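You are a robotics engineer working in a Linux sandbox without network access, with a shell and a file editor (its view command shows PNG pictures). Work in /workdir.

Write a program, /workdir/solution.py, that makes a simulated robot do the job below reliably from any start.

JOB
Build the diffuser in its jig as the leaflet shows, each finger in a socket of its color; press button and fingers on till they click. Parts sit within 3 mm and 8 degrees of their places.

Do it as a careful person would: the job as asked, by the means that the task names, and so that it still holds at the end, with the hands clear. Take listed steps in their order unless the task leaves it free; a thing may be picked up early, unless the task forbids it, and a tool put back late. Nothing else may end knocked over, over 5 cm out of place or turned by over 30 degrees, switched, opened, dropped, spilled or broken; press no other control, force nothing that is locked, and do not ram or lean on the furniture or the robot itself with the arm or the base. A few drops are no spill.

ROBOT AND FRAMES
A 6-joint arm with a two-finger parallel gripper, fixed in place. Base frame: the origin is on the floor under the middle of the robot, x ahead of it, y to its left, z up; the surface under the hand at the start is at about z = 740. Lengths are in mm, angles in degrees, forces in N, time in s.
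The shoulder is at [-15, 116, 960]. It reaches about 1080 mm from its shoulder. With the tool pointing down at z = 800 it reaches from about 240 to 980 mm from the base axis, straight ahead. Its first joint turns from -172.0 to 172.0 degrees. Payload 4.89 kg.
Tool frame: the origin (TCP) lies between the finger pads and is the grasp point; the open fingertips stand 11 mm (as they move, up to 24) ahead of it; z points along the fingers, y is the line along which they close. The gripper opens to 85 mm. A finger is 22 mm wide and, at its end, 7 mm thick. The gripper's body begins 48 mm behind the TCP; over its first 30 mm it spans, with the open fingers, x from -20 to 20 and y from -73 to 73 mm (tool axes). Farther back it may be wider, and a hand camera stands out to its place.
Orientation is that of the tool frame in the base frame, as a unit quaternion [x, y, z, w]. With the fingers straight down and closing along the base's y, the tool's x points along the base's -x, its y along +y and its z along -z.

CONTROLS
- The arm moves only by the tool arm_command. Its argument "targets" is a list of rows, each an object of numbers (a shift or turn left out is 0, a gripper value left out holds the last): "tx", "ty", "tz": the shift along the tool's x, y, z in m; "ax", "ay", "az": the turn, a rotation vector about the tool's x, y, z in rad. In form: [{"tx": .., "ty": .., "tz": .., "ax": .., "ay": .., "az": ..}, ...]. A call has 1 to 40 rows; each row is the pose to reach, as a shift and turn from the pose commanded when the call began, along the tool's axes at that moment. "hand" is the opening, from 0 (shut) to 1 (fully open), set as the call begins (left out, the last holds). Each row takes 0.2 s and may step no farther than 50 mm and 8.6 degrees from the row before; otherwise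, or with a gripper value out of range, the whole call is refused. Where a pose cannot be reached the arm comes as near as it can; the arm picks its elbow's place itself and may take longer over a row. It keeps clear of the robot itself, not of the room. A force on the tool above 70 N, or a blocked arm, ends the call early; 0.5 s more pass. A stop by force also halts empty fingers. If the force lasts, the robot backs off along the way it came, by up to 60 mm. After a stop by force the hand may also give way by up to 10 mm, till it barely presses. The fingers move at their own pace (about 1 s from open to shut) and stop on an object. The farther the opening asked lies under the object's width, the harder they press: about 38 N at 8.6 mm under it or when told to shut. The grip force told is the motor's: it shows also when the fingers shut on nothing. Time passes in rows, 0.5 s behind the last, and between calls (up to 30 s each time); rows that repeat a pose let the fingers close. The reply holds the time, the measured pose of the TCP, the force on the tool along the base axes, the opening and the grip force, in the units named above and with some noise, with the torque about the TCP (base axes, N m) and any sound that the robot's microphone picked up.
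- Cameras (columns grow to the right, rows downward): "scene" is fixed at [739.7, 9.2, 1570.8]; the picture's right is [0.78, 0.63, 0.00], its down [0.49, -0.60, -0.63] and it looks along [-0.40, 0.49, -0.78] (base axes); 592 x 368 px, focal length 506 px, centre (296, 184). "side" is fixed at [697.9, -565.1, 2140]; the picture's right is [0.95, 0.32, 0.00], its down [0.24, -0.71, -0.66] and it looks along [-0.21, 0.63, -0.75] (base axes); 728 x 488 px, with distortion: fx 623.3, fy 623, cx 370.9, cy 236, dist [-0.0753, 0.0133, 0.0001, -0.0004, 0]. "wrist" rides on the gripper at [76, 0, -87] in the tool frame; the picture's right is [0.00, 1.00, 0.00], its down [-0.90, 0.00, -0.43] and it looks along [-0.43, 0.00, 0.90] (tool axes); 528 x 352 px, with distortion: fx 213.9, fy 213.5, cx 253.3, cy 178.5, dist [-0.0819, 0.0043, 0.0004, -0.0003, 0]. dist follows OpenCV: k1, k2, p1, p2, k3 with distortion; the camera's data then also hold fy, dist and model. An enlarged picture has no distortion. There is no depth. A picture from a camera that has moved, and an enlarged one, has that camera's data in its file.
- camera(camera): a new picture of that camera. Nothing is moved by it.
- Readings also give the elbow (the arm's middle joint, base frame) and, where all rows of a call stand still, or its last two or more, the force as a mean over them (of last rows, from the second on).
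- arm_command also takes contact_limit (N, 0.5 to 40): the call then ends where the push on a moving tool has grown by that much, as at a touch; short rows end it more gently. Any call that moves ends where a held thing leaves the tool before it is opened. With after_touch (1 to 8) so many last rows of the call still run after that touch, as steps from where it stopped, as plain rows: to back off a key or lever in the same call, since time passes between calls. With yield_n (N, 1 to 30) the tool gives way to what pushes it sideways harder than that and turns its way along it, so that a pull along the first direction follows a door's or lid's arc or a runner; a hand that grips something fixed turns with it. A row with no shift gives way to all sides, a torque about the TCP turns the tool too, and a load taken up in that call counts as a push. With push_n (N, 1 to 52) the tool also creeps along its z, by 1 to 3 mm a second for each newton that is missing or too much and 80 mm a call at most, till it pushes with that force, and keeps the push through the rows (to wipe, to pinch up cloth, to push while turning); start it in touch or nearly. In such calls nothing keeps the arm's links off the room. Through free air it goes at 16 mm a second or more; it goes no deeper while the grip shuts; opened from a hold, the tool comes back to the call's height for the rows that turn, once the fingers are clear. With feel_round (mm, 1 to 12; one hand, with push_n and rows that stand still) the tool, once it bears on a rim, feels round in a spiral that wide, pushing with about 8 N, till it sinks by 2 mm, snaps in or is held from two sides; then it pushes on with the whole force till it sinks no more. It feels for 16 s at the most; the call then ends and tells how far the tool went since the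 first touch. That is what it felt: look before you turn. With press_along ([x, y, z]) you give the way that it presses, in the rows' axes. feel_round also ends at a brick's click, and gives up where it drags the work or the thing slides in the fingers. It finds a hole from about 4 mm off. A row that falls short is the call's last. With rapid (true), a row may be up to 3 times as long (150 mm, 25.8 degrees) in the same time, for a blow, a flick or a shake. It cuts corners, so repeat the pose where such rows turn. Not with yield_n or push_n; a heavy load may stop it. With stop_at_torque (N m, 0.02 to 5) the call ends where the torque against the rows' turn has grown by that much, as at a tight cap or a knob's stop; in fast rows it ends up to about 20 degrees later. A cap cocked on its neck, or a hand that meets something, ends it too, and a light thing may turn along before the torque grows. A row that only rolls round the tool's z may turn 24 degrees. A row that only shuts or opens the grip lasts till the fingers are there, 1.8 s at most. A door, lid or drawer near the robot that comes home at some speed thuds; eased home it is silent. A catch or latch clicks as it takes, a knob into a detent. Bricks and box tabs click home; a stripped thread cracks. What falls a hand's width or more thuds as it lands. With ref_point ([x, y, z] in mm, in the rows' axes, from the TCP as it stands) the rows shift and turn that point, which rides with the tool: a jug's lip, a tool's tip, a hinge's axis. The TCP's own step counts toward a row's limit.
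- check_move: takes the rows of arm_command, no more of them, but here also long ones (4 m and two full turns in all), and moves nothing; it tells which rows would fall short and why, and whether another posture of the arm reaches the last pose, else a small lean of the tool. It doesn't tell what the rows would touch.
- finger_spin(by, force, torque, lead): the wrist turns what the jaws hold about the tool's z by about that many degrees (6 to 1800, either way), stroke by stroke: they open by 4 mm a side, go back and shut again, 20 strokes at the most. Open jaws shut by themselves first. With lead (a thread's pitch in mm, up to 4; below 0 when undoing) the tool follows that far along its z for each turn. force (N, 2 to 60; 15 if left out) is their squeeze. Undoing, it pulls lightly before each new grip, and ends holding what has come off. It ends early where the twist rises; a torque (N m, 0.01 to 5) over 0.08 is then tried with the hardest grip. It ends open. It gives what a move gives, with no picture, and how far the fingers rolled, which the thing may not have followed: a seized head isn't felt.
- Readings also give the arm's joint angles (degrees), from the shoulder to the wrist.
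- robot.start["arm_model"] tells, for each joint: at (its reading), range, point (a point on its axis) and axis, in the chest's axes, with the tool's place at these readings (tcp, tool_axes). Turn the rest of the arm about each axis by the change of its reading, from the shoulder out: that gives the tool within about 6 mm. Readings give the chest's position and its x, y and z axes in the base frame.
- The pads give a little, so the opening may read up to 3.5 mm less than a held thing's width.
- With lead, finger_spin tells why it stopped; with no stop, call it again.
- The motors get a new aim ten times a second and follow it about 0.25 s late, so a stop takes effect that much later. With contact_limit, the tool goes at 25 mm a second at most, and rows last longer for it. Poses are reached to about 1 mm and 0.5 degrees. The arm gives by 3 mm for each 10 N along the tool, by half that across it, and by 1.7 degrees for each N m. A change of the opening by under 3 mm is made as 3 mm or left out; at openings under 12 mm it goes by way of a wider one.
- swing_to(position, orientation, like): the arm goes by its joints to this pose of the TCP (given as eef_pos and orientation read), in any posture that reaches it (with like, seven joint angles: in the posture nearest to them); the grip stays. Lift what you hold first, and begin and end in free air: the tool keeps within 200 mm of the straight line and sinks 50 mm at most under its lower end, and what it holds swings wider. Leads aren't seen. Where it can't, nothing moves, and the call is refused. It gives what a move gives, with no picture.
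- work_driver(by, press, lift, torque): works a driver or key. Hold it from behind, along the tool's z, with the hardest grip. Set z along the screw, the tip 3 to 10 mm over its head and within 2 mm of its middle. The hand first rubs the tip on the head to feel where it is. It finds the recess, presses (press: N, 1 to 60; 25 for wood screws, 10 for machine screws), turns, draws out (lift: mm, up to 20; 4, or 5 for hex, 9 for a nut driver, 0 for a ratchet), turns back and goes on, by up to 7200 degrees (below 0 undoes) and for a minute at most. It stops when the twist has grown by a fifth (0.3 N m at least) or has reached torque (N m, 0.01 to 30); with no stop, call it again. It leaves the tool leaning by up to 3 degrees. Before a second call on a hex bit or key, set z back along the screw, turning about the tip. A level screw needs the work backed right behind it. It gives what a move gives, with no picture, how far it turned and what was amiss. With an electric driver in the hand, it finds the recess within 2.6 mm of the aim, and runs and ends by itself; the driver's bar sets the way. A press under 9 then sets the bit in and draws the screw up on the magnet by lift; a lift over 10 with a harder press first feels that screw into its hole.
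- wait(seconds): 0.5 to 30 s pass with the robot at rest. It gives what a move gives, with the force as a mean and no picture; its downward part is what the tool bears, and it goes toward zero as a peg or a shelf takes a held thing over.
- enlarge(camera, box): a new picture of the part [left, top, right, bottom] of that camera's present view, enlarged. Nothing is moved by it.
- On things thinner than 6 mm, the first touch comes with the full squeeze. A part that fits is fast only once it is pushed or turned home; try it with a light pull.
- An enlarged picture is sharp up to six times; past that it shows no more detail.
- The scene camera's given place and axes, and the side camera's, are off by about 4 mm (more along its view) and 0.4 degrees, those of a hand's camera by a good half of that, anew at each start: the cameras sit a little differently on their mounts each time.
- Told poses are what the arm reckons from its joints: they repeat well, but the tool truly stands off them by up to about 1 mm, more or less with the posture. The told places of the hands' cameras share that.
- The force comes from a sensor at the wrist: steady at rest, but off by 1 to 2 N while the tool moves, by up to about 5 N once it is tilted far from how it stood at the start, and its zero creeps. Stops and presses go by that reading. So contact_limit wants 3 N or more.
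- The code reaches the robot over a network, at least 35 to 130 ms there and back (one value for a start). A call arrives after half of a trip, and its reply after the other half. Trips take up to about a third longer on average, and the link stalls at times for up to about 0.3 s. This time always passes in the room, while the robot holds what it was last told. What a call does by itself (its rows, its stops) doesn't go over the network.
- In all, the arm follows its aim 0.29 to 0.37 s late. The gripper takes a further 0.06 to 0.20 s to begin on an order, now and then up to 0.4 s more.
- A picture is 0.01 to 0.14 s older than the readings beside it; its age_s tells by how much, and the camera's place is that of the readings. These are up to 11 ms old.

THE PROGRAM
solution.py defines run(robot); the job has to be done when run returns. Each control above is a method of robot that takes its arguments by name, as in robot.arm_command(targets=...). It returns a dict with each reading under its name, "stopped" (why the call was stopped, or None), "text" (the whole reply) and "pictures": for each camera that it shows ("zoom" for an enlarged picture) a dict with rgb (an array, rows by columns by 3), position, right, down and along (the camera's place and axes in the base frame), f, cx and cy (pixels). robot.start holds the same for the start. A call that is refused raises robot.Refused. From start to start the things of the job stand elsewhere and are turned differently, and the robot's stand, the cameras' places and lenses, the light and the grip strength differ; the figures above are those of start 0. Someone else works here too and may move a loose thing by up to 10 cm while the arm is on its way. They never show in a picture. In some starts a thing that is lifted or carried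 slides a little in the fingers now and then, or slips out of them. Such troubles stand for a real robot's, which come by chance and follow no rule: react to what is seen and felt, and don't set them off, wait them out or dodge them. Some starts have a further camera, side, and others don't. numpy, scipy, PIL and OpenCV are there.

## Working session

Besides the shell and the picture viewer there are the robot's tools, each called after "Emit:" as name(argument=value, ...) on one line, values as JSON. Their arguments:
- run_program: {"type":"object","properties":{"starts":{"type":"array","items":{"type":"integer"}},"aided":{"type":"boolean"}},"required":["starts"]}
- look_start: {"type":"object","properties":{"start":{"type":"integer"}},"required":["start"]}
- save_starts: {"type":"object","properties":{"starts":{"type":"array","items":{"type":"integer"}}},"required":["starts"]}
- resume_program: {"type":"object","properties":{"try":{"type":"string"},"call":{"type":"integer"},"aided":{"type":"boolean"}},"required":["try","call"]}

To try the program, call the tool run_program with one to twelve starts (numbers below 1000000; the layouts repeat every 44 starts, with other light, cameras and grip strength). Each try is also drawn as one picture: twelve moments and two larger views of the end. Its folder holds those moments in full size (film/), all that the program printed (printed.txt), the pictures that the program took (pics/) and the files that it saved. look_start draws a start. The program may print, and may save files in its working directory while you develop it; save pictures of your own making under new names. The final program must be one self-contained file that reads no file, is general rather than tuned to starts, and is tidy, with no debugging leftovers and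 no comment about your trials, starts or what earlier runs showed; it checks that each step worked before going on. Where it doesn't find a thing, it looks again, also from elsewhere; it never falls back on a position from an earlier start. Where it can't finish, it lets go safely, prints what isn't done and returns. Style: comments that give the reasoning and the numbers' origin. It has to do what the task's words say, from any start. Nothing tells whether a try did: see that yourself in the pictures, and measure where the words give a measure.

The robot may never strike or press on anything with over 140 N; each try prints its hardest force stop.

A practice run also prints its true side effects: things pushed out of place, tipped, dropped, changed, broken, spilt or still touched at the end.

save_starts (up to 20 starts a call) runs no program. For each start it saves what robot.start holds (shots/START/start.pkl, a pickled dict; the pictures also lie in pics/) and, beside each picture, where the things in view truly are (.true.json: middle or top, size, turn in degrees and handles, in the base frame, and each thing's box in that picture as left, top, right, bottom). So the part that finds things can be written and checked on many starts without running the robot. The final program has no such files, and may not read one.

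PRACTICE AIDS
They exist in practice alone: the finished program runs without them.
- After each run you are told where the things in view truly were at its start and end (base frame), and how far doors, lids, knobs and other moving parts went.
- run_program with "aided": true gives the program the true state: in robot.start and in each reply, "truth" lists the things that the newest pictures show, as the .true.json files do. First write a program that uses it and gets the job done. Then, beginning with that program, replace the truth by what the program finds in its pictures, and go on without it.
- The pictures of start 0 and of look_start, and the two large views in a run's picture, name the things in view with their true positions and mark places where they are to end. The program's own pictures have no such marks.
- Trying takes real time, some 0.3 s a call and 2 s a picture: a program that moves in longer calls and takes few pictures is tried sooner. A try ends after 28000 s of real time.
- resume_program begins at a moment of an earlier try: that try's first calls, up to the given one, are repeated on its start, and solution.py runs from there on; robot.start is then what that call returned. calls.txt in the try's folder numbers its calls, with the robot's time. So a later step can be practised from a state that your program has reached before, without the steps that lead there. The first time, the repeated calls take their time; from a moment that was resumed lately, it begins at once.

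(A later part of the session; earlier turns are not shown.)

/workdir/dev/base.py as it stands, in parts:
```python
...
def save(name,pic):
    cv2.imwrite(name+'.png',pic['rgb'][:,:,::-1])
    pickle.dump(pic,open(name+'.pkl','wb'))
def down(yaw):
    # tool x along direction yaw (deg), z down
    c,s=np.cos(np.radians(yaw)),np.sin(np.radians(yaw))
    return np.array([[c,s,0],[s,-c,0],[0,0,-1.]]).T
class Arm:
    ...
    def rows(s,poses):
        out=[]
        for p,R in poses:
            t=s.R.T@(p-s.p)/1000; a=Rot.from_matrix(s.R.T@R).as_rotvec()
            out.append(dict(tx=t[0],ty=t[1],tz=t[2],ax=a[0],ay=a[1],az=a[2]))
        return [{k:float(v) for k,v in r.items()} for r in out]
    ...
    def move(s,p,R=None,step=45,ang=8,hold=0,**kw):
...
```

View /workdir/dev/m.png

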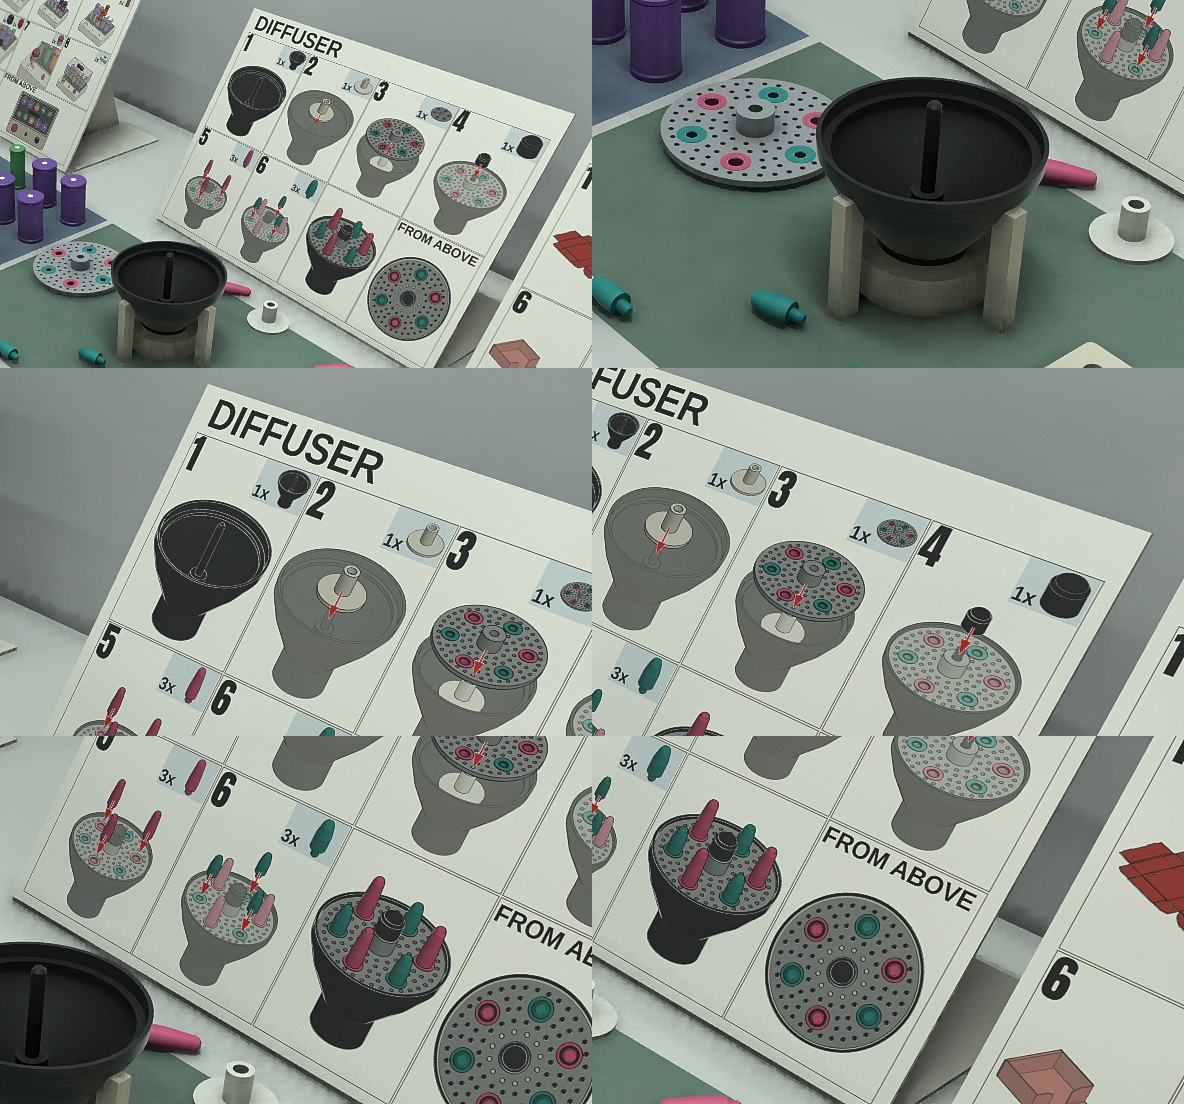

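View /workdir/dev/m2.png

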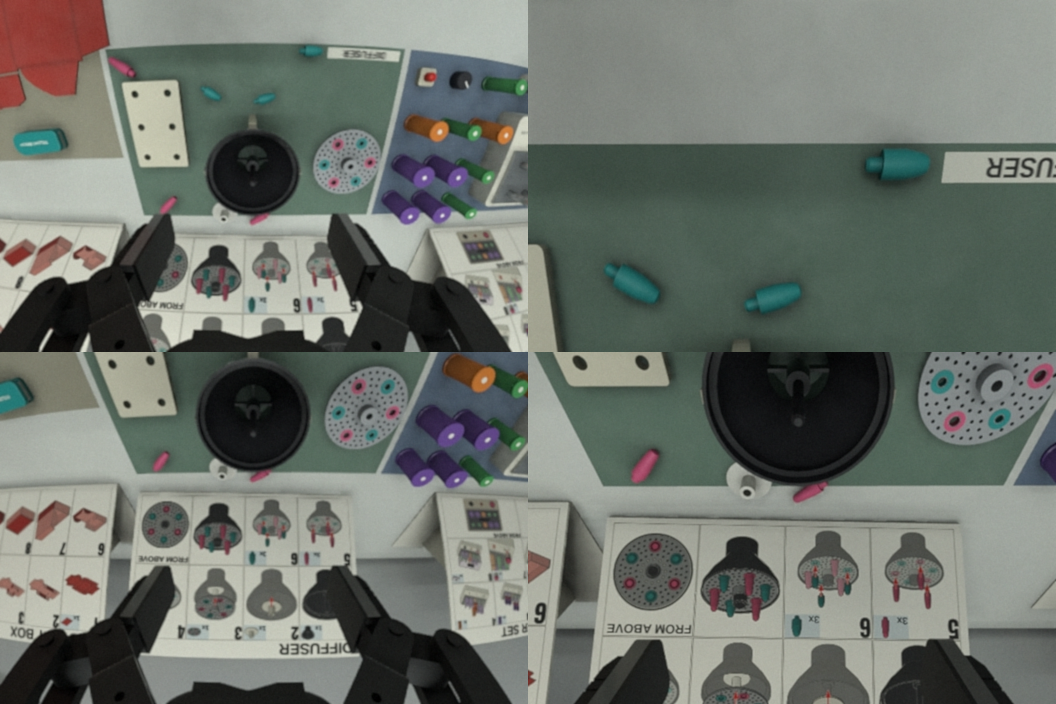

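```bash
cd /workdir; cat >> dev/base.py <<'E'
CAM=np.array([76,0,-87.])
def project(c,P):
    P=np.asarray(P,float)-c['position']
    z=P@c['along']; x=P@c['right']/z; y=P@c['down']/z
    if 'dist' in c and c['dist'] is not None:
        k1,k2,p1,p2,k3=c['dist']; r=x*x+y*y; k=1+k1*r+k2*r*r+k3*r**3
        x,y=x*k+2*p1*x*y+p2*(r+2*x*x),y*k+p1*(r+2*y*y)+2*p2*x*y
    return np.stack([c['cx']+c['f']*x,c['cy']+c.get('fy',c['f'])*y],-1)
def wristcam(A):
    s=A.r.start; w=s['pictures']['wrist']
    R0=Rot.from_quat(s['orientation']).as_matrix(); p0=np.array(s['eef_pos'])
    R=Rot.from_quat(A.last['orientation']).as_matrix(); p=np.array(A.last['eef_pos'])
    c={k:v for k,v in w.items() if k!='rgb'}
    c['position']=p+R@R0.T@(w['position']-p0)
    for k in ('right','down','along'): c[k]=R@R0.T@w[k]
    return c
def zoom(A,P,rad,name,cam='wrist'):
    c=wristcam(A) if cam=='wrist' else A.r.start['pictures'][cam]
    H,W=A.r.start['pictures'][cam]['rgb'].shape[:2]
    u=project(c,P); d=(np.array(P)-c['position'])@c['along']; h=max(rad*c['f']/d,H/12); w=h*W/H
    box=[max(0,u[0]-w),max(0,u[1]-h),min(W,u[0]+w),min(H,u[1]+h)]
    r=A.r.enlarge(camera=cam,box=[int(round(b)) for b in box])
    pic=r['pictures']['zoom']; pic['truth']=r.get('truth'); pic['tcp']=A.p.copy(); pic['R']=A.R.copy(); save(name,pic); return pic
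def tilted(yaw,t):
    return down(yaw)@Rot.from_rotvec([0,np.radians(t),0]).as_matrix()
E
cat > dev/e1.py <<'E'
def run(robot):
    A=Arm(robot)
    T={'baffle':([611,635,752],32),'plate':([388,715,751],65),'button':([327,406,749],20),'long':([528,358,747],28),'short':([466,478,747],24),'bowl':([491,590,835],70),'rack':([570,450,750],70)}
    for n,(P,rad) in T.items():
        P=np.array(P,float)
        zoom(A,P,rad,n+'_scene','scene')
    for n,(P,rad) in T.items():
        P=np.array(P,float)
        R=down(225)
        A.move([A.p[0],A.p[1],950],R)
        z=900 if n in('bowl','baffle','plate') else 850
        p=P-R@CAM; p[2]=950
        A.move(p,R); p[2]=z; A.move(p,R,hold=3)
        zoom(A,P,rad,n+'_top')
        p=P.copy(); p[2]=z; A.move(p+[-10,-10,0],R,hold=3)
        zoom(A,P,rad,n+'_obl')
    A.move([A.p[0],A.p[1],950],R)
    for n in ('button','long','bowl'):
        P,rad=T[n]; P=np.array(P,float)
        R=tilted(45,-55)
        p=P-R[:,2]*(70 if n!='bowl' else 140)+[0,0,10]
        print(robot.check_move(targets=A.rows([(p,R)]))['text'])
    print(robot.start['arm_model'])
    R=tilted(225,-45)
    for n in ('button','long','bowl','plate'):
        P,rad=T[n]; P=np.array(P,float)
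        p=P-R[:,2]*(70 if n in('button','long') else 160)+[0,0,10]
        A.move([p[0],p[1],950],R); r=A.move(p,R,hold=3); print(r['text'])
        zoom(A,P,rad,n+'_low')
        save(n+'_side',robot.camera(camera='side')['pictures']['side'])
        A.move([p[0],p[1],950],R)
E
cat dev/base.py dev/e1.py > solution.py
cat > dev/tile.py <<'E'
import sys,cv2,numpy as np
out=sys.argv[1]; n=int(sys.argv[2]); ims=[cv2.imread(f) for f in sys.argv[3:]]
H=max(i.shape[0] for i in ims); W=max(i.shape[1] for i in ims)
o=np.zeros((H*((len(ims)+n-1)//n),W*n,3),np.uint8)
for k,(i,f) in enumerate(zip(ims,sys.argv[3:])):
    i=i.copy(); cv2.putText(i,f.split('/')[-1][:-4],(4,16),0,0.5,(0,255,255),1)
    o[k//n*H:k//n*H+i.shape[0],k%n*W:k%n*W+i.shape[1]]=i
cv2.imwrite(out,o)
E
```

```text
(no output)
```

Emit:
run_program(starts=[7], aided=true)

```text
start 7: the program ran to its end; ended at 76 s after 73 calls; force stops 0; side effects: none; picture: runs/004_start7/film.png
truly, at the start (base frame, mm): air baffle middle [611.0, 635.0, 752.0], turned -55.0 degrees; face plate middle [388.0, 715.0, 751.0], turned -132.0 degrees; center button middle [327.0, 406.0, 749.0], turned -164.0 degrees; long finger middle [528.0, 358.0, 747.0], turned -13.0 degrees; long finger middle [573.0, 689.0, 747.0], turned 59.0 degrees; long finger middle [670.0, 547.0, 747.0], turned -180.0 degrees; short finger middle [324.0, 539.0, 747.0], turned 135.0 degrees; short finger middle [466.0, 478.0, 747.0], turned 105.0 degrees; short finger middle [415.0, 540.0, 747.0], turned 151.0 degrees; lamp lens middle [214.0, 687.0, 753.0], turned -45.0 degrees; medium roller middle [265.0, 738.0, 771.0], turned -45.0 degrees; diffuser bowl middle [491.0, 590.0, 796.0], turned -45.0 degrees;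 heat dial middle [170.0, 731.0, 748.0], turned -5.0 degrees; small roller middle [221.0, 782.0, 771.0], turned -45.0 degrees; small roller middle [126.0, 775.0, 771.0], turned -45.0 degrees; large roller middle [316.0, 789.0, 771.0], turned -45.0 degrees
truly, at the end (base frame, mm): air baffle middle [611.0, 635.0, 752.0], turned -55.0 degrees; face plate middle [388.0, 715.0, 751.0], turned -132.0 degrees; center button middle [327.0, 406.0, 749.0], turned -164.0 degrees; long finger middle [528.0, 358.0, 747.0], turned -13.0 degrees; long finger middle [573.0, 689.0, 747.0], turned 59.0 degrees; long finger middle [670.0, 547.0, 747.0], turned -180.0 degrees; short finger middle [324.0, 539.0, 747.0], turned 135.0 degrees; short finger middle [466.0, 478.0, 747.0], turned 105.0 degrees; short finger middle [415.0, 540.0, 747.0], turned 151.0 degrees; medium roller middle [265.0, 738.0, 771.0], turned -45.0 degrees; lamp lens middle [214.0, 687.0, 753.0], turned -45.0 degrees; large roller middle [316.0, 789.0, 771.0], turned -45.0 degrees; small roller middle [221.0, 782.0, 771.0], turned -45.0 degrees; heat dial middle [170.0, 731.0, 748.0], turned -5.0 degrees; diffuser bowl middle [491.0, 590.0, 796.0], turned -45.0 degrees; large roller middle [272.0, 833.0, 771.0], turned -45.0 degrees
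truly, parts that move: red gift box right lid wing turns from 90 (shut) to 0 (open) degrees: 0 at the start, 0 to 0 on the way, 0 at the end; red gift box lid flap turns from 90 (shut) to 0 (open) degrees: -0 at the start, -0 to -0 on the way, -0 at the end; red gift box lid turns from 90 (shut) to 0 (open) degrees: -0 at the start, -0 to -0 on the way, -0 at the end; red gift box left lid wing turns from 90 (shut) to 0 (open) degrees: 0 at the start, 0 to 0 on the way, 0 at the end; red gift box right back ear turns from 90 (shut) to 0 (open) degrees: 0 at the start, 0 to 0 on the way, 0 at the end; red gift box back wall turns from 90 (shut) to 0 (open) degrees: -0 at the start, -0 to -0 on the way, -0 at the end
8.76, 97.65, 90.01, 58.34], 'range': [[-170.0, 170.0], [-95.0, 112.0], [0.0, 0.0], [2.0, 164.0], [-66.0, 273.0], [-170.0, 170.0], [-175.0, 175.0]], 'point': [[60.0, 0.0, 0.0], [-57.5, 72.4, 0.0], [-57.5, 72.4, 0.0], [88.5, 59.6, 419.9], [292.4, 390.3, 367.7], [184.3, 456.9, 367.7], [236.8, 542.0, 267.7]], 'axis': [[0.0, 0.0, 1.0], [-0.8512, 0.5248, 0.0], [0.0, 0.0, 0.0], [-0.8512, 0.5248, 0.0], [0.8512, -0.5248, 0.0], [-0.5248, -0.8512, 0.0001], [0.0002, -0.0002, -1.0]], 'slides': [False, False, False, False, False, False, False], 'tcp': [236.9, 542.0, 125.6], 'tool_axes': [[-1.0, -0.0001, -0.0002], [-0.0001, 1.0, -0.0002], [0.0002, -0.0002, -1.0]]}
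time: 59.4
eef_pos: [268.7, 363.1, 806.7]
orientation: [-0.351, 0.854, 0.147, 0.354]
contact_force: [1.9, 1.2, -0.3]
mean force: [1.76, 1.27, 0.14]
moment: [-0.11, 0.15, 0.07]
gripper_width: 85.2
finger_force: 0.0
joint angles: [38.9, 42.4, 0.0, 158.2, 245.5, 85.8, -4.1]
elbow: [279.0, 184.8, 1273.9]
joints allow a turn about the tool's z of: [180.0, -170.0]
chest position: [-0.0, 0.1, 960.2]
chest axes: [[1.0, 0.0, 0.0], [0.0, 1.0, 0.0], [0.0, 0.0, 1.0]]
time: 65.0
eef_pos: [469.2, 314.3, 804.6]
orientation: [-0.354, 0.853, 0.147, 0.355]
contact_force: [1.9, 1.5, -0.5]
mean force: [2.09, 1.17, -0.54]
moment: [-0.12, 0.15, 0.03]
gripper_width: 85.2
finger_force: 0.3
joint angles: [11.1, 36.2, 0.0, 145.0, 221.2, 66.8, -25.3]
elbow: [304.9, 54.9, 1303.1]
joints allow a turn about the tool's z of: [200.0, -150.0]
chest position: [-0.0, 0.1, 960.2]
chest axes: [[1.0, 0.0, 0.0], [0.0, 1.0, 0.0], [0.0, 0.0, 1.0]]
time: 70.0
eef_pos: [387.2, 501.8, 956.7]
orientation: [-0.354, 0.852, 0.147, 0.356]
contact_force: [2.2, 1.1, -0.9]
mean force: [1.96, 1.04, -1.21]
moment: [-0.04, 0.15, 0.06]
gripper_width: 85.2
finger_force: 0.1
joint angles: [43.6, 14.7, 0.0, 128.8, 188.7, 89.1, -1.0]
elbow: [133.0, 79.0, 1371.1]
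joints allow a turn about the tool's z of: [170.0, -170.0]
chest position: [-0.0, 0.1, 960.2]
chest axes: [[1.0, 0.0, 0.0], [0.0, 1.0, 0.0], [0.0, 0.0, 1.0]]
time: 74.4
eef_pos: [284.6, 626.8, 873.1]
orientation: [-0.354, 0.852, 0.147, 0.356]
contact_force: [1.9, 1.3, -0.4]
mean force: [2.24, 1.41, -0.4]
moment: [-0.12, 0.17, 0.05]
gripper_width: 85.2
finger_force: 0.1
joint angles: [63.5, 33.2, 0.0, 117.3, 194.2, 103.1, 13.2]
elbow: [158.0, 211.0, 1315.9]
joints allow a turn about the tool's z of: [160.0, -180.0]
chest position: [-0.0, 0.1, 960.2]
chest axes: [[1.0, 0.0, 0.0], [0.0, 1.0, 0.0], [0.0, 0.0, 1.0]]
```

```bash
cd /workdir/runs/004_start7; python3 ../../dev/tile.py ../../dev/m.png 3 {baffle,plate,button,bowl}_{scene,top,obl}.png;  python3 ../../dev/tile.py ../../dev/m2.png 3 {long,short,rack}_{scene,top,obl}.png {long,bowl,plate}_low.png; grep -v '^[a-z ]*[a-z_]*:' printed.txt | head -20
```

```text
every row is in reach
{'at': [58.34, 8.89, 0.0, 88.76, 97.65, 90.01, 58.34], 'range': [[-170.0, 170.0], [-95.0, 112.0], [0.0, 0.0], [2.0, 164.0], [-66.0, 273.0], [-170.0, 170.0], [-175.0, 175.0]], 'point': [[60.0, 0.0, 0.0], [-57.5, 72.4, 0.0], [-57.5, 72.4, 0.0], [88.5, 59.6, 419.9], [292.4, 390.3, 367.7], [184.3, 456.9, 367.7], [236.8, 542.0, 267.7]], 'axis': [[0.0, 0.0, 1.0], [-0.8512, 0.5248, 0.0], [0.0, 0.0, 0.0], [-0.8512, 0.5248, 0.0], [0.8512, -0.5248, 0.0], [-0.5248, -0.8512, 0.0001], [0.0002, -0.0002, -1.0]], 'slides': [False, False, False, False, False, False, False], 'tcp': [236.9, 542.0, 125.6], 'tool_axes': [[-1.0, -0.0001, -0.0002], [-0.0001, 1.0, -0.0002], [0.0002, -0.0002, -1.0]]}
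joints allow a turn about the tool's z of: [180.0, -170.0]
joints allow a turn about the tool's z of: [200.0, -150.0]
joints allow a turn about the tool's z of: [170.0, -170.0]
joints allow a turn about the tool's z of: [160.0, -180.0]
```

View /workdir/dev/m.png

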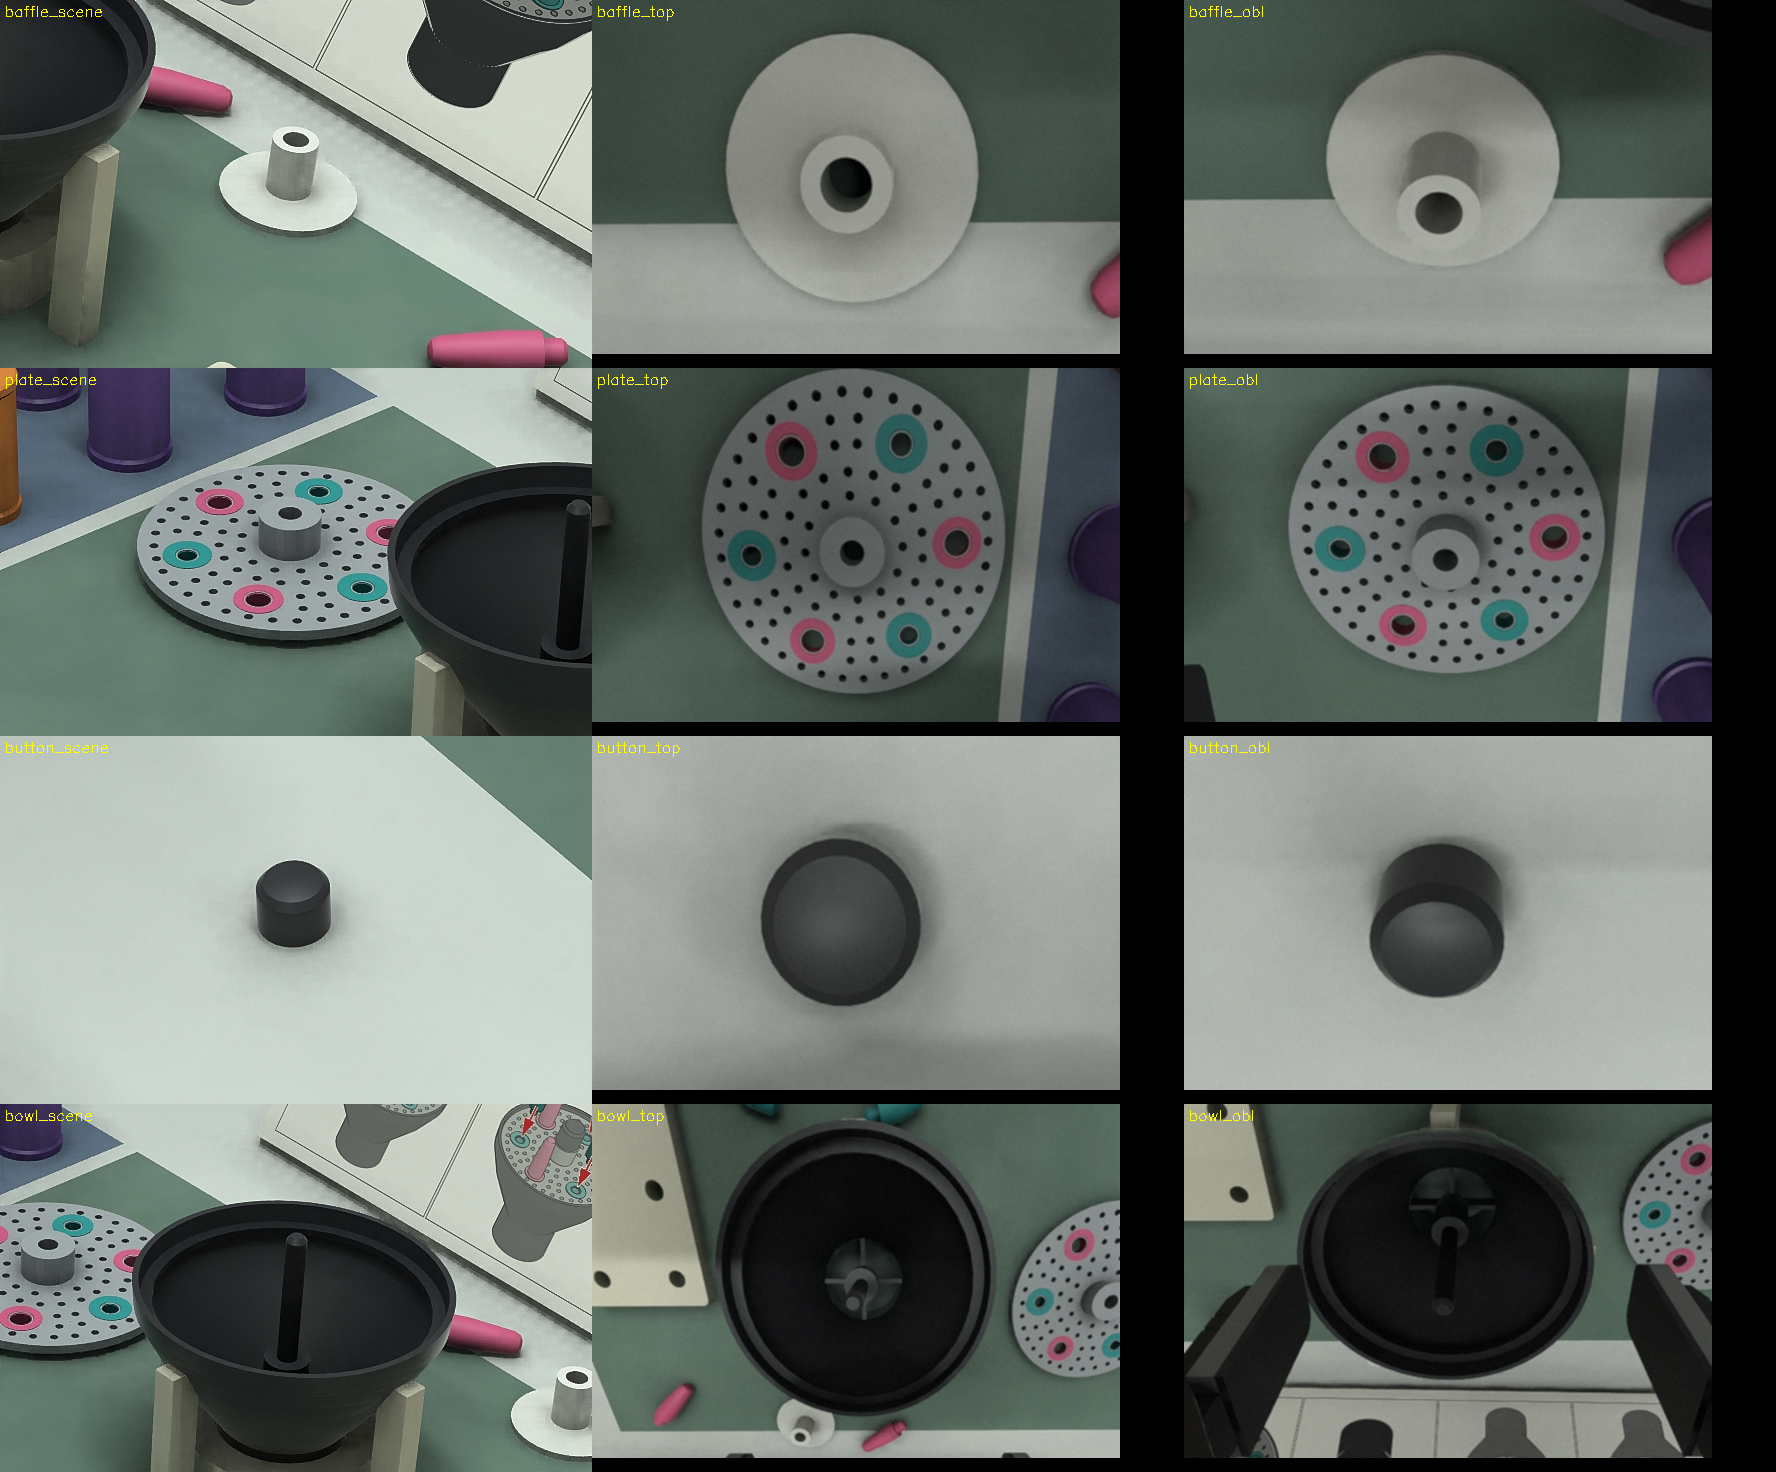

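View /workdir/dev/m2.png

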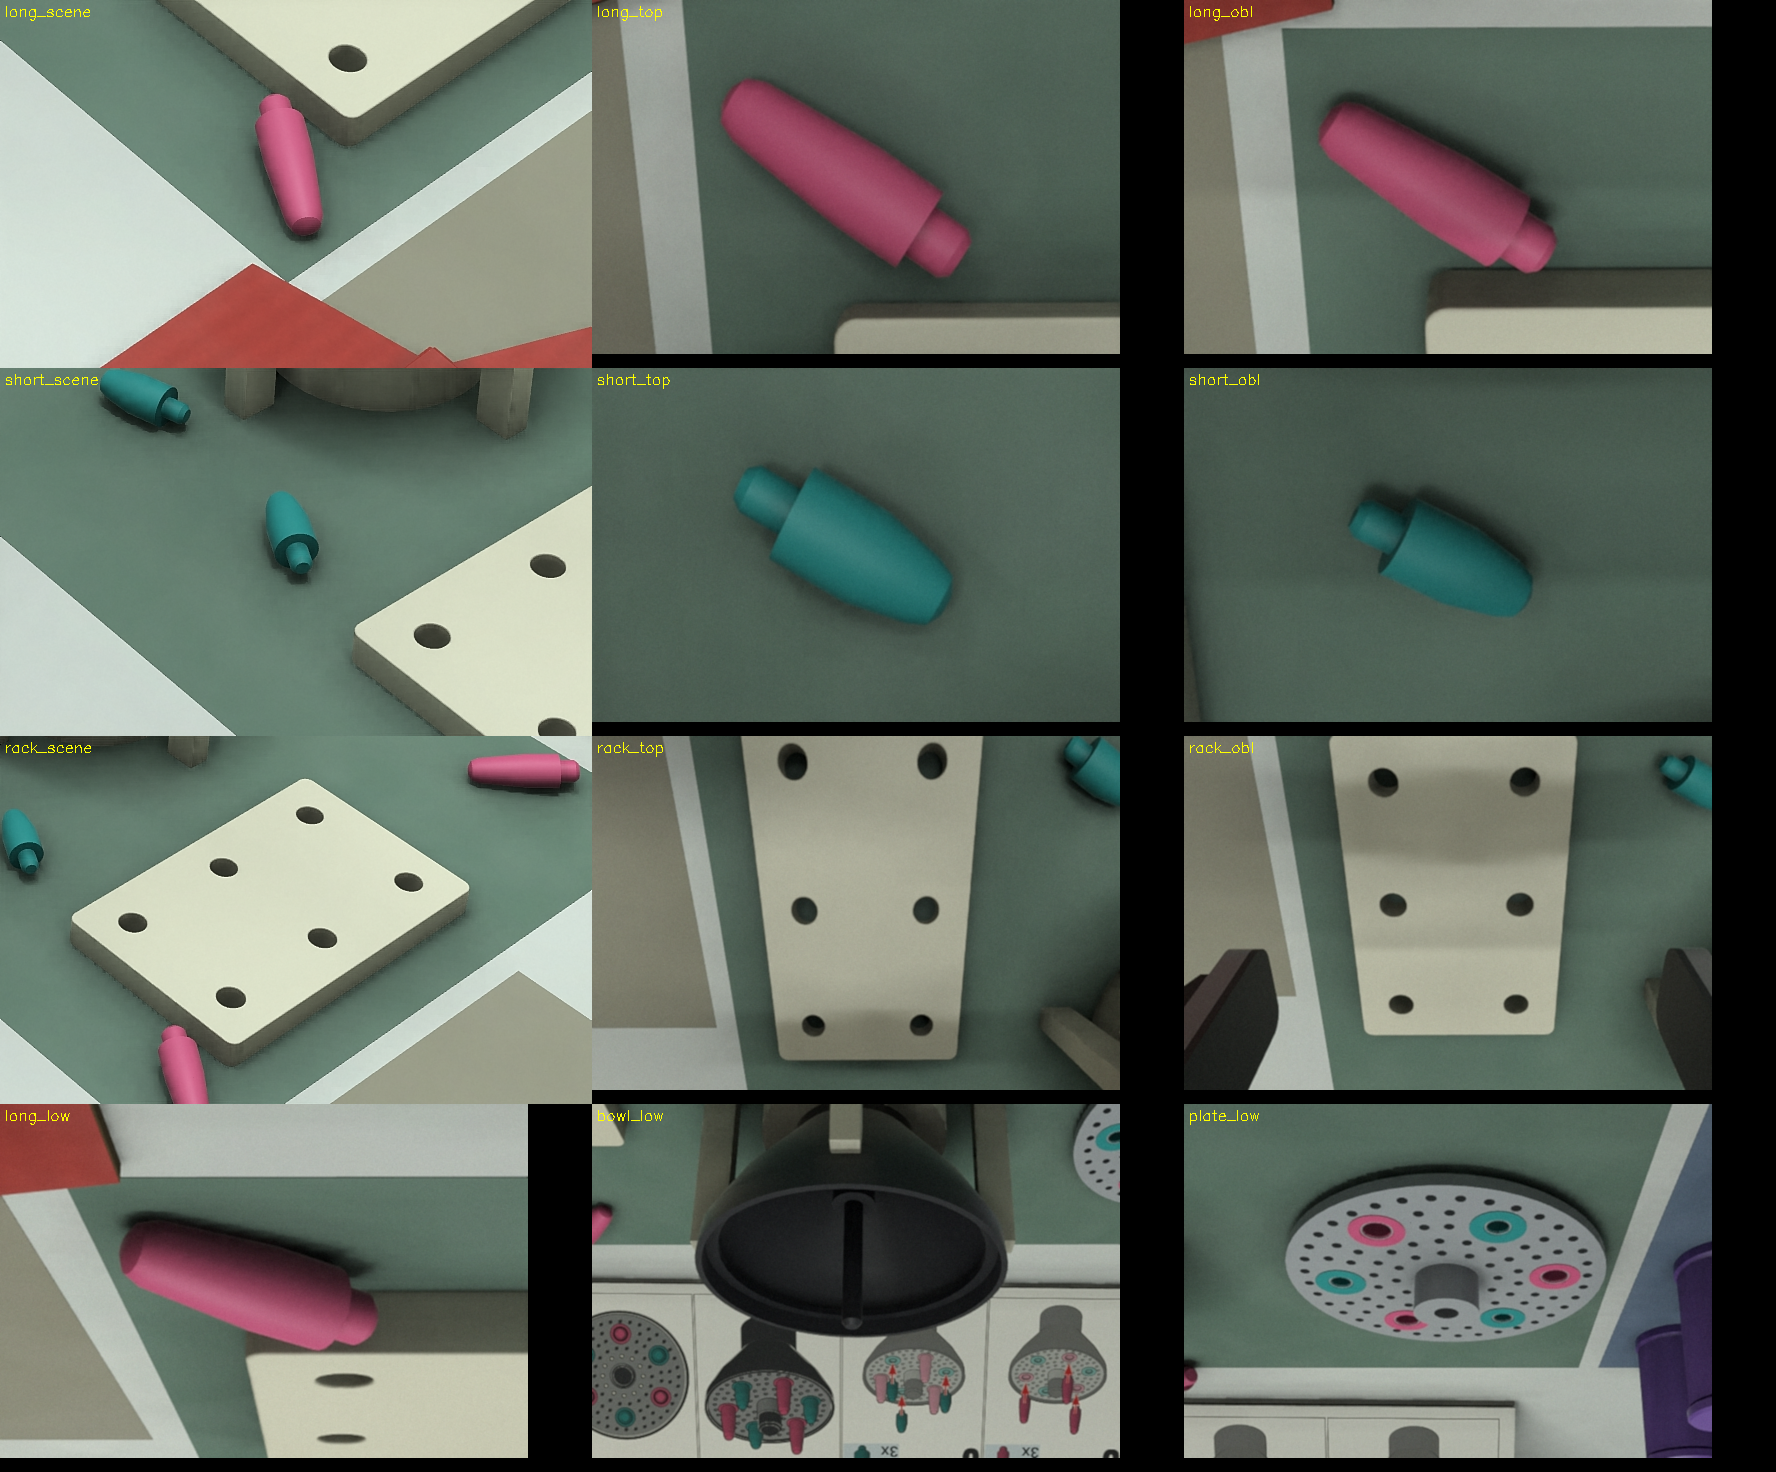

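```bash
cd /workdir; cat > dev/stats.py <<'E'
import pickle,json,numpy as np,glob,collections
U=np.array([1,-1,0])/2**.5; V=np.array([1,1,0])/2**.5
al=collections.defaultdict(list)
for i in range(20):
    th={}
    for f in glob.glob(f'/workdir/shots/{i}/pics/*.true.json'):
        for t in json.load(open(f))['things']: th[(t['name'],tuple(t['centre']))]=t
    th=list(th.values())
    b=[x for x in th if x['name']=='diffuser bowl']
    if b: B=np.array(b[0]['centre'])
    else:
        l=[x for x in th if x['name']=='lamp lens']
        l2=[x for x in th if x['name']=='red gift box lid flap']
        if l: B=np.array(l[0]['centre'])+[277,-97,43]
        elif l2: B=np.array(l2[0]['centre'])+[6,333,55]
        else: print(i,'none',[t['name'] for t in th]); continue
    print(i,B,(B@U).round(),(B@V).round())
    for t in th:
        d=np.array(t['centre'])-B
        al[t['name']].append((round(d@U),round(d@V),t['centre'][2],t.get('tilt'),t.get('size'),t.get('yaw')))
for k,v in al.items():
    if k in('air baffle','face plate','center button','long finger','short finger'):
        print(k,[(a[0],a[1]) for a in v],set((a[2],a[3]) for a in v))
    else:
        seen=[]
        for a in v:
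            if not any(abs(a[0]-s[0])+abs(a[1]-s[1])<5 for s in seen): seen.append(a)
        print(k,seen)
pickle.dump(dict(al),open('dev/al.pkl','wb'))
E
python3 dev/stats.py
```

```text
0 [456. 555. 796.] -70.0 715.0
1 [526. 555. 796.] -21.0 764.0
2 [456. 696. 796.] -170.0 815.0
3 [456. 555. 796.] -70.0 715.0
4 none ['air baffle', 'face plate', 'center button', 'long finger', 'long finger', 'long finger', 'short finger', 'short finger', 'short finger']
5 [421. 661. 796.] -170.0 765.0
6 [385. 626. 796.] -170.0 715.0
7 [491. 590. 796.] -70.0 764.0
8 none ['air baffle', 'face plate', 'center button', 'long finger', 'long finger', 'long finger', 'short finger', 'short finger', 'short finger', 'red gift box right side', 'red gift box', 'red gift box right back ear', 'red gift box back wall', 'red gift box right front ear', 'red gift box front wall', 'red gift box wall top']
9 none ['air baffle', 'face plate', 'center button', 'long finger', 'long finger', 'long finger', 'short finger', 'short finger', 'short finger', 'red gift box left back ear', 'red gift box left side', 'red gift box back wall', 'red gift box', 'red gift box left lid wing', 'red gift box left front ear', 'red gift box lid']
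10 [456. 626. 796.] -120.0 765.0
11 [421. 732. 796.] -220.0 815.0
12 [491. 661. 796.] -120.0 815.0
13 none ['air baffle', 'face plate', 'center button', 'long finger', 'long finger', 'long finger', 'short finger', 'short finger', 'short finger', 'red gift box left back ear', 'red gift box left side', 'red gift box left lid wing', 'red gift box back wall', 'red gift box', 'red gift box lid', 'red gift box left front ear']
14 [456. 696. 796.] -170.0 815.0
15 [385. 626. 796.] -170.0 715.0
16 none ['air baffle', 'face plate', 'center button', 'long finger', 'long finger', 'long finger', 'short finger', 'short finger', 'short finger', 'red gift box', 'red gift box left side', 'red gift box back wall', 'red gift box left back ear', 'red gift box front wall', 'red gift box left front ear', 'red gift box lid']
17 [456. 626. 796.] -120.0 765.0
18 [456. 555. 796.] -70.0 715.0
19 [385. 555. 796.] -120.0 665.0
air baffle [(-49, -145), (-156, -100), (-132, -162), (-95, -245), (-18, -199), (48, -175), (53, 117), (64, -250), (-105, -250), (-195, -71), (-130, -221), (-42, 104), (95, -249), (-71, -239), (-127, 5)] {(752.0, 0)}
face plate [(-160, 41), (-164, 13), (-143, 23), (-170, 31), (-170, 81), (-159, 64), (-161, 16), (-157, 54), (-145, 8), (-142, 43), (-138, 45), (-161, 18), (-143, -79), (-154, 13), (-23, -236)] {(751.0, 0)}
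center button [(-107, -235), (101, -204), (65, 110), (-41, -156), (-192, -28), (67, -111), (14, -246), (-94, -112), (232, -16), (81, -139), (-1, -100), (-62, -102), (-120, 40), (-147, 117), (-71, 124)] {(749.0, 0)}
long finger [(235, 54), (18, 129), (98, 70), (108, 69), (-28, -124), (-25, -193), (130, 117), (71, -191), (1, -213), (218, -100), (16, -104), (105, -168), (166, -204), (69, -205), (-54, -100), (-139, -43), (-29, 117), (-82, -103), (190, -138), (-12, 128), (157, 96), (262, -64), (104, 135), (107, 58), (-24, -167), (-1, -116), (127, 70), (279, 25), (135, -161), (-11, -105), (105, 73), (173, 115), (-186, -91), (118, 104), (163, 81), (-88, -180), (32, -156), (246, 100), (121, 127), (95, -49), (93, -107), (84, -193), (185, -138), (252, 47), (93, -44)] {(747.0, 95)}
short finger [(151, 127), (-134, -71), (71, -162), (29, -166), (-116, -197), (232, 110), (158, -244), (-18, -129), (-51, 130), (159, -125), (-125, -59), (-90, -98), (-30, 112), (269, -28), (74, 91), (-18, -198), (148, 95), (77, -258), (-82, -154), (62, -97), (-18, -89), (-36, 117), (-175, -65), (243, 73), (226, 81), (-13, 106), (-137, -126), (8, -172), (-156, -161), (-111, -127), (176, -50), (53, 101), (78, -136), (221, 16), (138, -199), (-23, -167), (263, -16), (-16, 110), (165, -149), (238, -14), (-152, -180), (148, 74), (117, -163), (-98, 85), (-192, 20)] {(747.0, 90), (760.0, 0)}
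red gift box lid flap [(231, -240, 741.0, None, None, None)]
diffuser bowl [(0, 0, 796.0, 0, [125.0, 125.0, 112.0], -45.0)]
lamp lens [(-264, -127, 753.0, 0, [14.0, 14.0, 20.0], -45.0)]
medium roller [(-264, -55, 771.0, 0, [29.0, 29.0, 62.0], -45.0), (-388, -56, 771.0, 0, [29.0, 29.0, 62.0], -45.0)]
small roller [(-326, -56, 771.0, 0, [23.0, 23.0, 62.0], -45.0), (-387, -127, 771.0, 0, [23.0, 23.0, 62.0], -45.0)]
heat dial [(-326, -128, 748.0, 0, [28.0, 28.0, 17.0], -5.0)]
large roller [(-264, 16, 771.0, 0, [35.0, 35.0, 62.0], -45.0), (-326, 16, 771.0, 0, [35.0, 35.0, 62.0], -45.0)]
red gift box left lid wing [(313, -347, 741.0, None, None, None)]
red gift box lid [(316, -240, 741.0, None, None, None)]
red gift box right lid wing [(313, -132, 741.0, None, None, None)]
red gift box left back ear [(409, -359, 741.0, None, None, None)]
red gift box back wall [(407, -240, 741.0, None, None, None)]
red gift box right back ear [(409, -120, 741.0, None, None, None)]
folding brush [(370, -32, 750.0, 0, [96.0, 41.0, 20.0], -42.0)]
pin tub [(-472, -137, 757.0, 0, [33.0, 33.0, 35.0], -45.0)]
```

```bash
cd /workdir; cat > dev/e1.py <<'E'
def run(robot):
    A=Arm(robot)
    T={'rack':([576,452,752],70),'bowl':([491,590,835],70),'plate':([388,715,747],65),'short':([466,478,747],22),'long':([528,358,747],28),'button':([327,406,749],20),'baffle':([611,635,752],30)}
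    for n,(P,rad) in T.items():
        P=np.array(P,float)
        A.move([A.p[0],A.p[1],970],down(225))
        views=[(225,0),(135,0),(225,-25),(315,0),(225,25)] if n not in('baffle',) else [(225,0),(225,-20)]
        for k,(yaw,t) in enumerate(views):
            R=tilted(yaw,t)
            look=R@np.array([-0.25,0,0.968])
            p=P-look*(235 if n in('rack','baffle','plate','short') else 210)-R@CAM
            A.move([p[0],p[1],max(p[2],A.p[2])],R,ang=8); r=A.move(p,R,hold=4)
            print(n,k,p.round(1),r['eef_pos'],r['joint angles'])
            zoom(A,P,rad,f'{n}_{k}')
            if n=='rack': save(f'rackw_{k}',robot.camera(camera='wrist')['pictures']['wrist'])
    A.move([A.p[0],A.p[1],970],down(225))
    A.move([400,450,900],down(225))
    for h in (1,0.6,0.4,0.25,0.165,0.0):
        r=robot.arm_command(targets=[{}]*7,hand=h); print(h,r['gripper_width'])
        save(f'hand_{h}',robot.camera(camera='wrist')['pictures']['wrist'])
        zoom(A,A.p+[0,0,70],110,f'hands_{h}','scene')
E
cat dev/base.py dev/e1.py > solution.py
```

```text
(no output)
```

Emit:
run_program(starts=[7])

```text
start 7: the program ran to its end; ended at 180 s after 128 calls; force stops 0; side effects: none; picture: runs/005_start7/film.png
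truly, at the start (base frame, mm): air baffle middle [611.0, 635.0, 752.0], turned -55.0 degrees; face plate middle [388.0, 715.0, 751.0], turned -132.0 degrees; center button middle [327.0, 406.0, 749.0], turned -164.0 degrees; long finger middle [528.0, 358.0, 747.0], turned -13.0 degrees; long finger middle [573.0, 689.0, 747.0], turned 59.0 degrees; long finger middle [670.0, 547.0, 747.0], turned -180.0 degrees; short finger middle [324.0, 539.0, 747.0], turned 135.0 degrees; short finger middle [466.0, 478.0, 747.0], turned 105.0 degrees; short finger middle [415.0, 540.0, 747.0], turned 151.0 degrees; lamp lens middle [214.0, 687.0, 753.0], turned -45.0 degrees; medium roller middle [265.0, 738.0, 771.0], turned -45.0 degrees; diffuser bowl middle [491.0, 590.0, 796.0], turned -45.0 degrees; heat dial middle [170.0, 731.0, 748.0], turned -5.0 degrees; small roller middle [221.0, 782.0, 771.0], turned -45.0 degrees; small roller middle [126.0, 775.0, 771.0], turned -45.0 degrees; large roller middle [316.0, 789.0, 771.0], turned -45.0 degrees
truly, at the end (base frame, mm): air baffle middle [611.0, 635.0, 752.0], turned -55.0 degrees; face plate middle [388.0, 715.0, 751.0], turned -132.0 degrees; center button middle [327.0, 406.0, 749.0], turned -164.0 degrees; long finger middle [528.0, 358.0, 747.0], turned -13.0 degrees; long finger middle [573.0, 689.0, 747.0], turned 59.0 degrees; long finger middle [670.0, 547.0, 747.0], turned -180.0 degrees; short finger middle [324.0, 539.0, 747.0], turned 135.0 degrees; short finger middle [466.0, 478.0, 747.0], turned 105.0 degrees; short finger middle [415.0, 540.0, 747.0], turned 151.0 degrees; diffuser bowl middle [491.0, 590.0, 796.0], turned -45.0 degrees; red gift box lid flap middle [485.0, 257.0, 741.0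], turned to -0.0 degrees (shut 90.0, open 0.0); red gift box right lid wing middle [620.0, 276.0, 741.0], turned to 0.0 degrees (shut 90.0, open 0.0); red gift box lid middle [545.0, 197.0, 741.0], turned to -0.0 degrees (shut 90.0, open 0.0); red gift box left lid wing middle [467.0, 123.0, 741.0], turned to 0.0 degrees (shut 90.0, open 0.0); folding brush middle [730.0, 306.0, 750.0], turned -42.0 degrees; red gift box right back ear middle [696.0, 216.0, 741.0], turned to 0.0 degrees (shut 90.0, open 0.0)
truly, parts that move: red gift box right lid wing turns from 90 (shut) to 0 (open) degrees: 0 at the start, 0 to 0 on the way, 0 at the end; red gift box lid flap turns from 90 (shut) to 0 (open) degrees: -0 at the start, -0 to -0 on the way, -0 at the end; red gift box right back ear turns from 90 (shut) to 0 (open) degrees: 0 at the start, 0 to 0 on the way, 0 at the end; red gift box lid turns from 90 (shut) to 0 (open) degrees: -0 at the start, -0 to -0 on the way, -0 at the end; red gift box back wall turns from 90 (shut) to 0 (open) degrees: -0 at the start, -0 to -0 on the way, -0 at the end; red gift box left lid wing turns from 90 (shut) to 0 (open) degrees: 0 at the start, 0 to 0 on the way, 0 at the end; red gift box left back ear turns from 90 (shut) to 0 (open) degrees: 0 at the start, 0 to 0 on the way, 0 at the end
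89.9, -1.8]
bowl 1 [507.6 573.4 951.3] [507.5, 573.7, 951.4] [41.5, 34.4, 0.0, 73.0, 107.6, 90.1, 86.6]
bowl 2 [471.3 570.3 950.3] [471.6, 570.5, 950.5] [42.9, 24.0, 0.0, 100.3, 149.3, 89.2, -2.0]
bowl 3 [474.4 606.6 951.3] [474.2, 606.4, 951.3] [45.1, 35.5, 0.0, 71.2, 106.6, 89.9, -89.7]
bowl 4 [540.8 639.8 930.5] [530.7, 635.6, 930.2] [44.5, 67.0, 0.0, 13.3, 58.6, 92.4, -12.9]
plate 0 [400.2 727.2 887.5] [373.9, 693.9, 892.3] [54.7, 40.3, 0.0, 73.1, 116.6, 87.4, -2.7]
plate 1 [400.2 702.8 887.5] [379.2, 669.9, 890.5] [53.3, 38.0, 0.0, 77.5, 118.4, 87.5, 85.7]
plate 2 [357.1 684.1 881.6] [341.3, 642.8, 882.4] [54.0, 29.6, 0.0, 106.3, 164.2, 86.2, -2.1]
plate 3 [375.8 727.2 887.5] [349.9, 688.2, 892.1] [56.1, 38.4, 0.0, 76.5, 118.1, 87.7, -91.2]
plate 4 [441. 768. 867.] [401.3, 739.5, 873.9] [55.5, 72.1, 0.0, 11.2, 62.9, 89.2, -6.3]
short 0 [478.2 490.2 887.5] [514.8, 482.2, 869.3] [33.2, 29.8, 0.0, 94.9, 127.4, 85.2, -27.9]
short 1 [478.2 465.8 887.5] [521.2, 458.9, 867.3] [31.1, 28.7, 0.0, 97.1, 128.2, 85.2, 60.0]
short 2 [435.1 447.1 881.6] [484.9, 430.1, 858.7] [24.6, 22.4, 0.0, 123.0, 168.4, 70.6, -31.7]
short 3 [453.8 490.2 887.5] [491.5, 476.0, 868.4] [33.8, 27.5, 0.0, 98.9, 129.3, 85.0, -117.2]
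short 4 [519. 531. 867.] [542.4, 534.5, 853.4] [38.8, 50.0, 0.0, 57.7, 87.8, 94.8, -22.1]
long 0 [544.6 374.6 863.3] [610.1, 392.4, 835.3] [22.1, 34.2, 0.0, 93.2, 129.2, 84.7, -39.0]
long 1 [544.6 341.4 863.3] [619.4, 360.8, 832.9] [19.3, 33.3, 0.0, 95.2, 130.3, 84.8, 48.2]
long 2 [508.3 338.3 862.3] [585.7, 348.3, 830.6] [12.0, 28.4, 0.0, 117.5, 164.1, 66.3, -44.3]
long 3 [511.4 374.6 863.3] [578.6, 383.5, 835.0] [22.5, 30.9, 0.0, 99.0, 131.6, 84.9, -128.7]
long 4 [577.8 407.8 842.5] [632.7, 435.7, 818.4] [29.3, 51.5, 0.0, 60.6, 93.1, 98.2, -31.2]
button 0 [343.6 422.6 865.3] [403.3, 383.0, 838.0] [30.6, 16.4, 0.0, 122.1, 141.1, 85.2, -30.6]
button 1 [343.6 389.4 865.3] [412.8, 351.2, 835.2] [26.8, 14.9, 0.0, 124.6, 141.8, 85.2, 55.6]
button 2 [307.3 386.3 864.3] [378.9, 337.7, 832.9] [17.9, 13.0, 0.0, 146.3, 180.2, 68.4, -38.3]
button 3 [310.4 422.6 865.3] [372.2, 373.6, 837.0] [31.5, 13.4, 0.0, 126.4, 142.2, 85.0, -119.6]
button 4 [376.8 455.8 844.5] [426.5, 425.6, 821.4] [37.8, 32.2, 0.0, 95.1, 107.4, 95.4, -23.0]
baffle 0 [623.2 647.2 892.5] [610.6, 672.0, 892.1] [40.6, 56.9, 0.0, 42.6, 102.6, 85.8, -20.3]
baffle 1 [588.5 612.5 889.9] [586.5, 629.5, 884.9] [37.1, 42.3, 0.0, 79.4, 143.3, 77.9, -21.3]
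1 85.2
0.6 51.2
0.4 34.4
0.25 21.2
0.165 14.4
0.0 0.0
```

```bash
cd /workdir/runs/005_start7; python3 ../../dev/tile.py ../../dev/m.png 3 hand_{1,0.4,0.165}.png hands_{1,0.4,0.165}.png rack_{0,1,2}.png; head -8 printed.txt
```

```text
rack 0 [588.2 464.2 892.5] [588.0, 464.3, 892.7] [30.4, 34.4, 0.0, 82.3, 116.7, 90.1, -14.6]
rack 1 [588.2 439.8 892.5] [588.1, 439.8, 892.8] [28.6, 32.4, 0.0, 85.5, 118.0, 90.1, 73.8]
rack 2 [545.1 421.1 886.6] [545.0, 421.4, 886.8] [26.0, 22.8, 0.0, 114.1, 160.7, 82.3, -17.2]
rack 3 [563.8 464.2 892.5] [563.7, 464.6, 892.3] [31.4, 32.2, 0.0, 86.0, 118.3, 90.1, -103.6]
rack 4 [629. 505. 872.] [628.4, 504.8, 872.8] [33.1, 60.9, 0.0, 34.0, 70.2, 95.0, -11.1]
bowl 0 [507.6 606.6 951.3] [507.5, 607.0, 951.7] [43.3, 38.2, 0.0, 66.7, 105.0, 89.9, -1.8]
bowl 1 [507.6 573.4 951.3] [507.5, 573.7, 951.4] [41.5, 34.4, 0.0, 73.0, 107.6, 90.1, 86.6]
bowl 2 [471.3 570.3 950.3] [471.6, 570.5, 950.5] [42.9, 24.0, 0.0, 100.3, 149.3, 89.2, -2.0]
```

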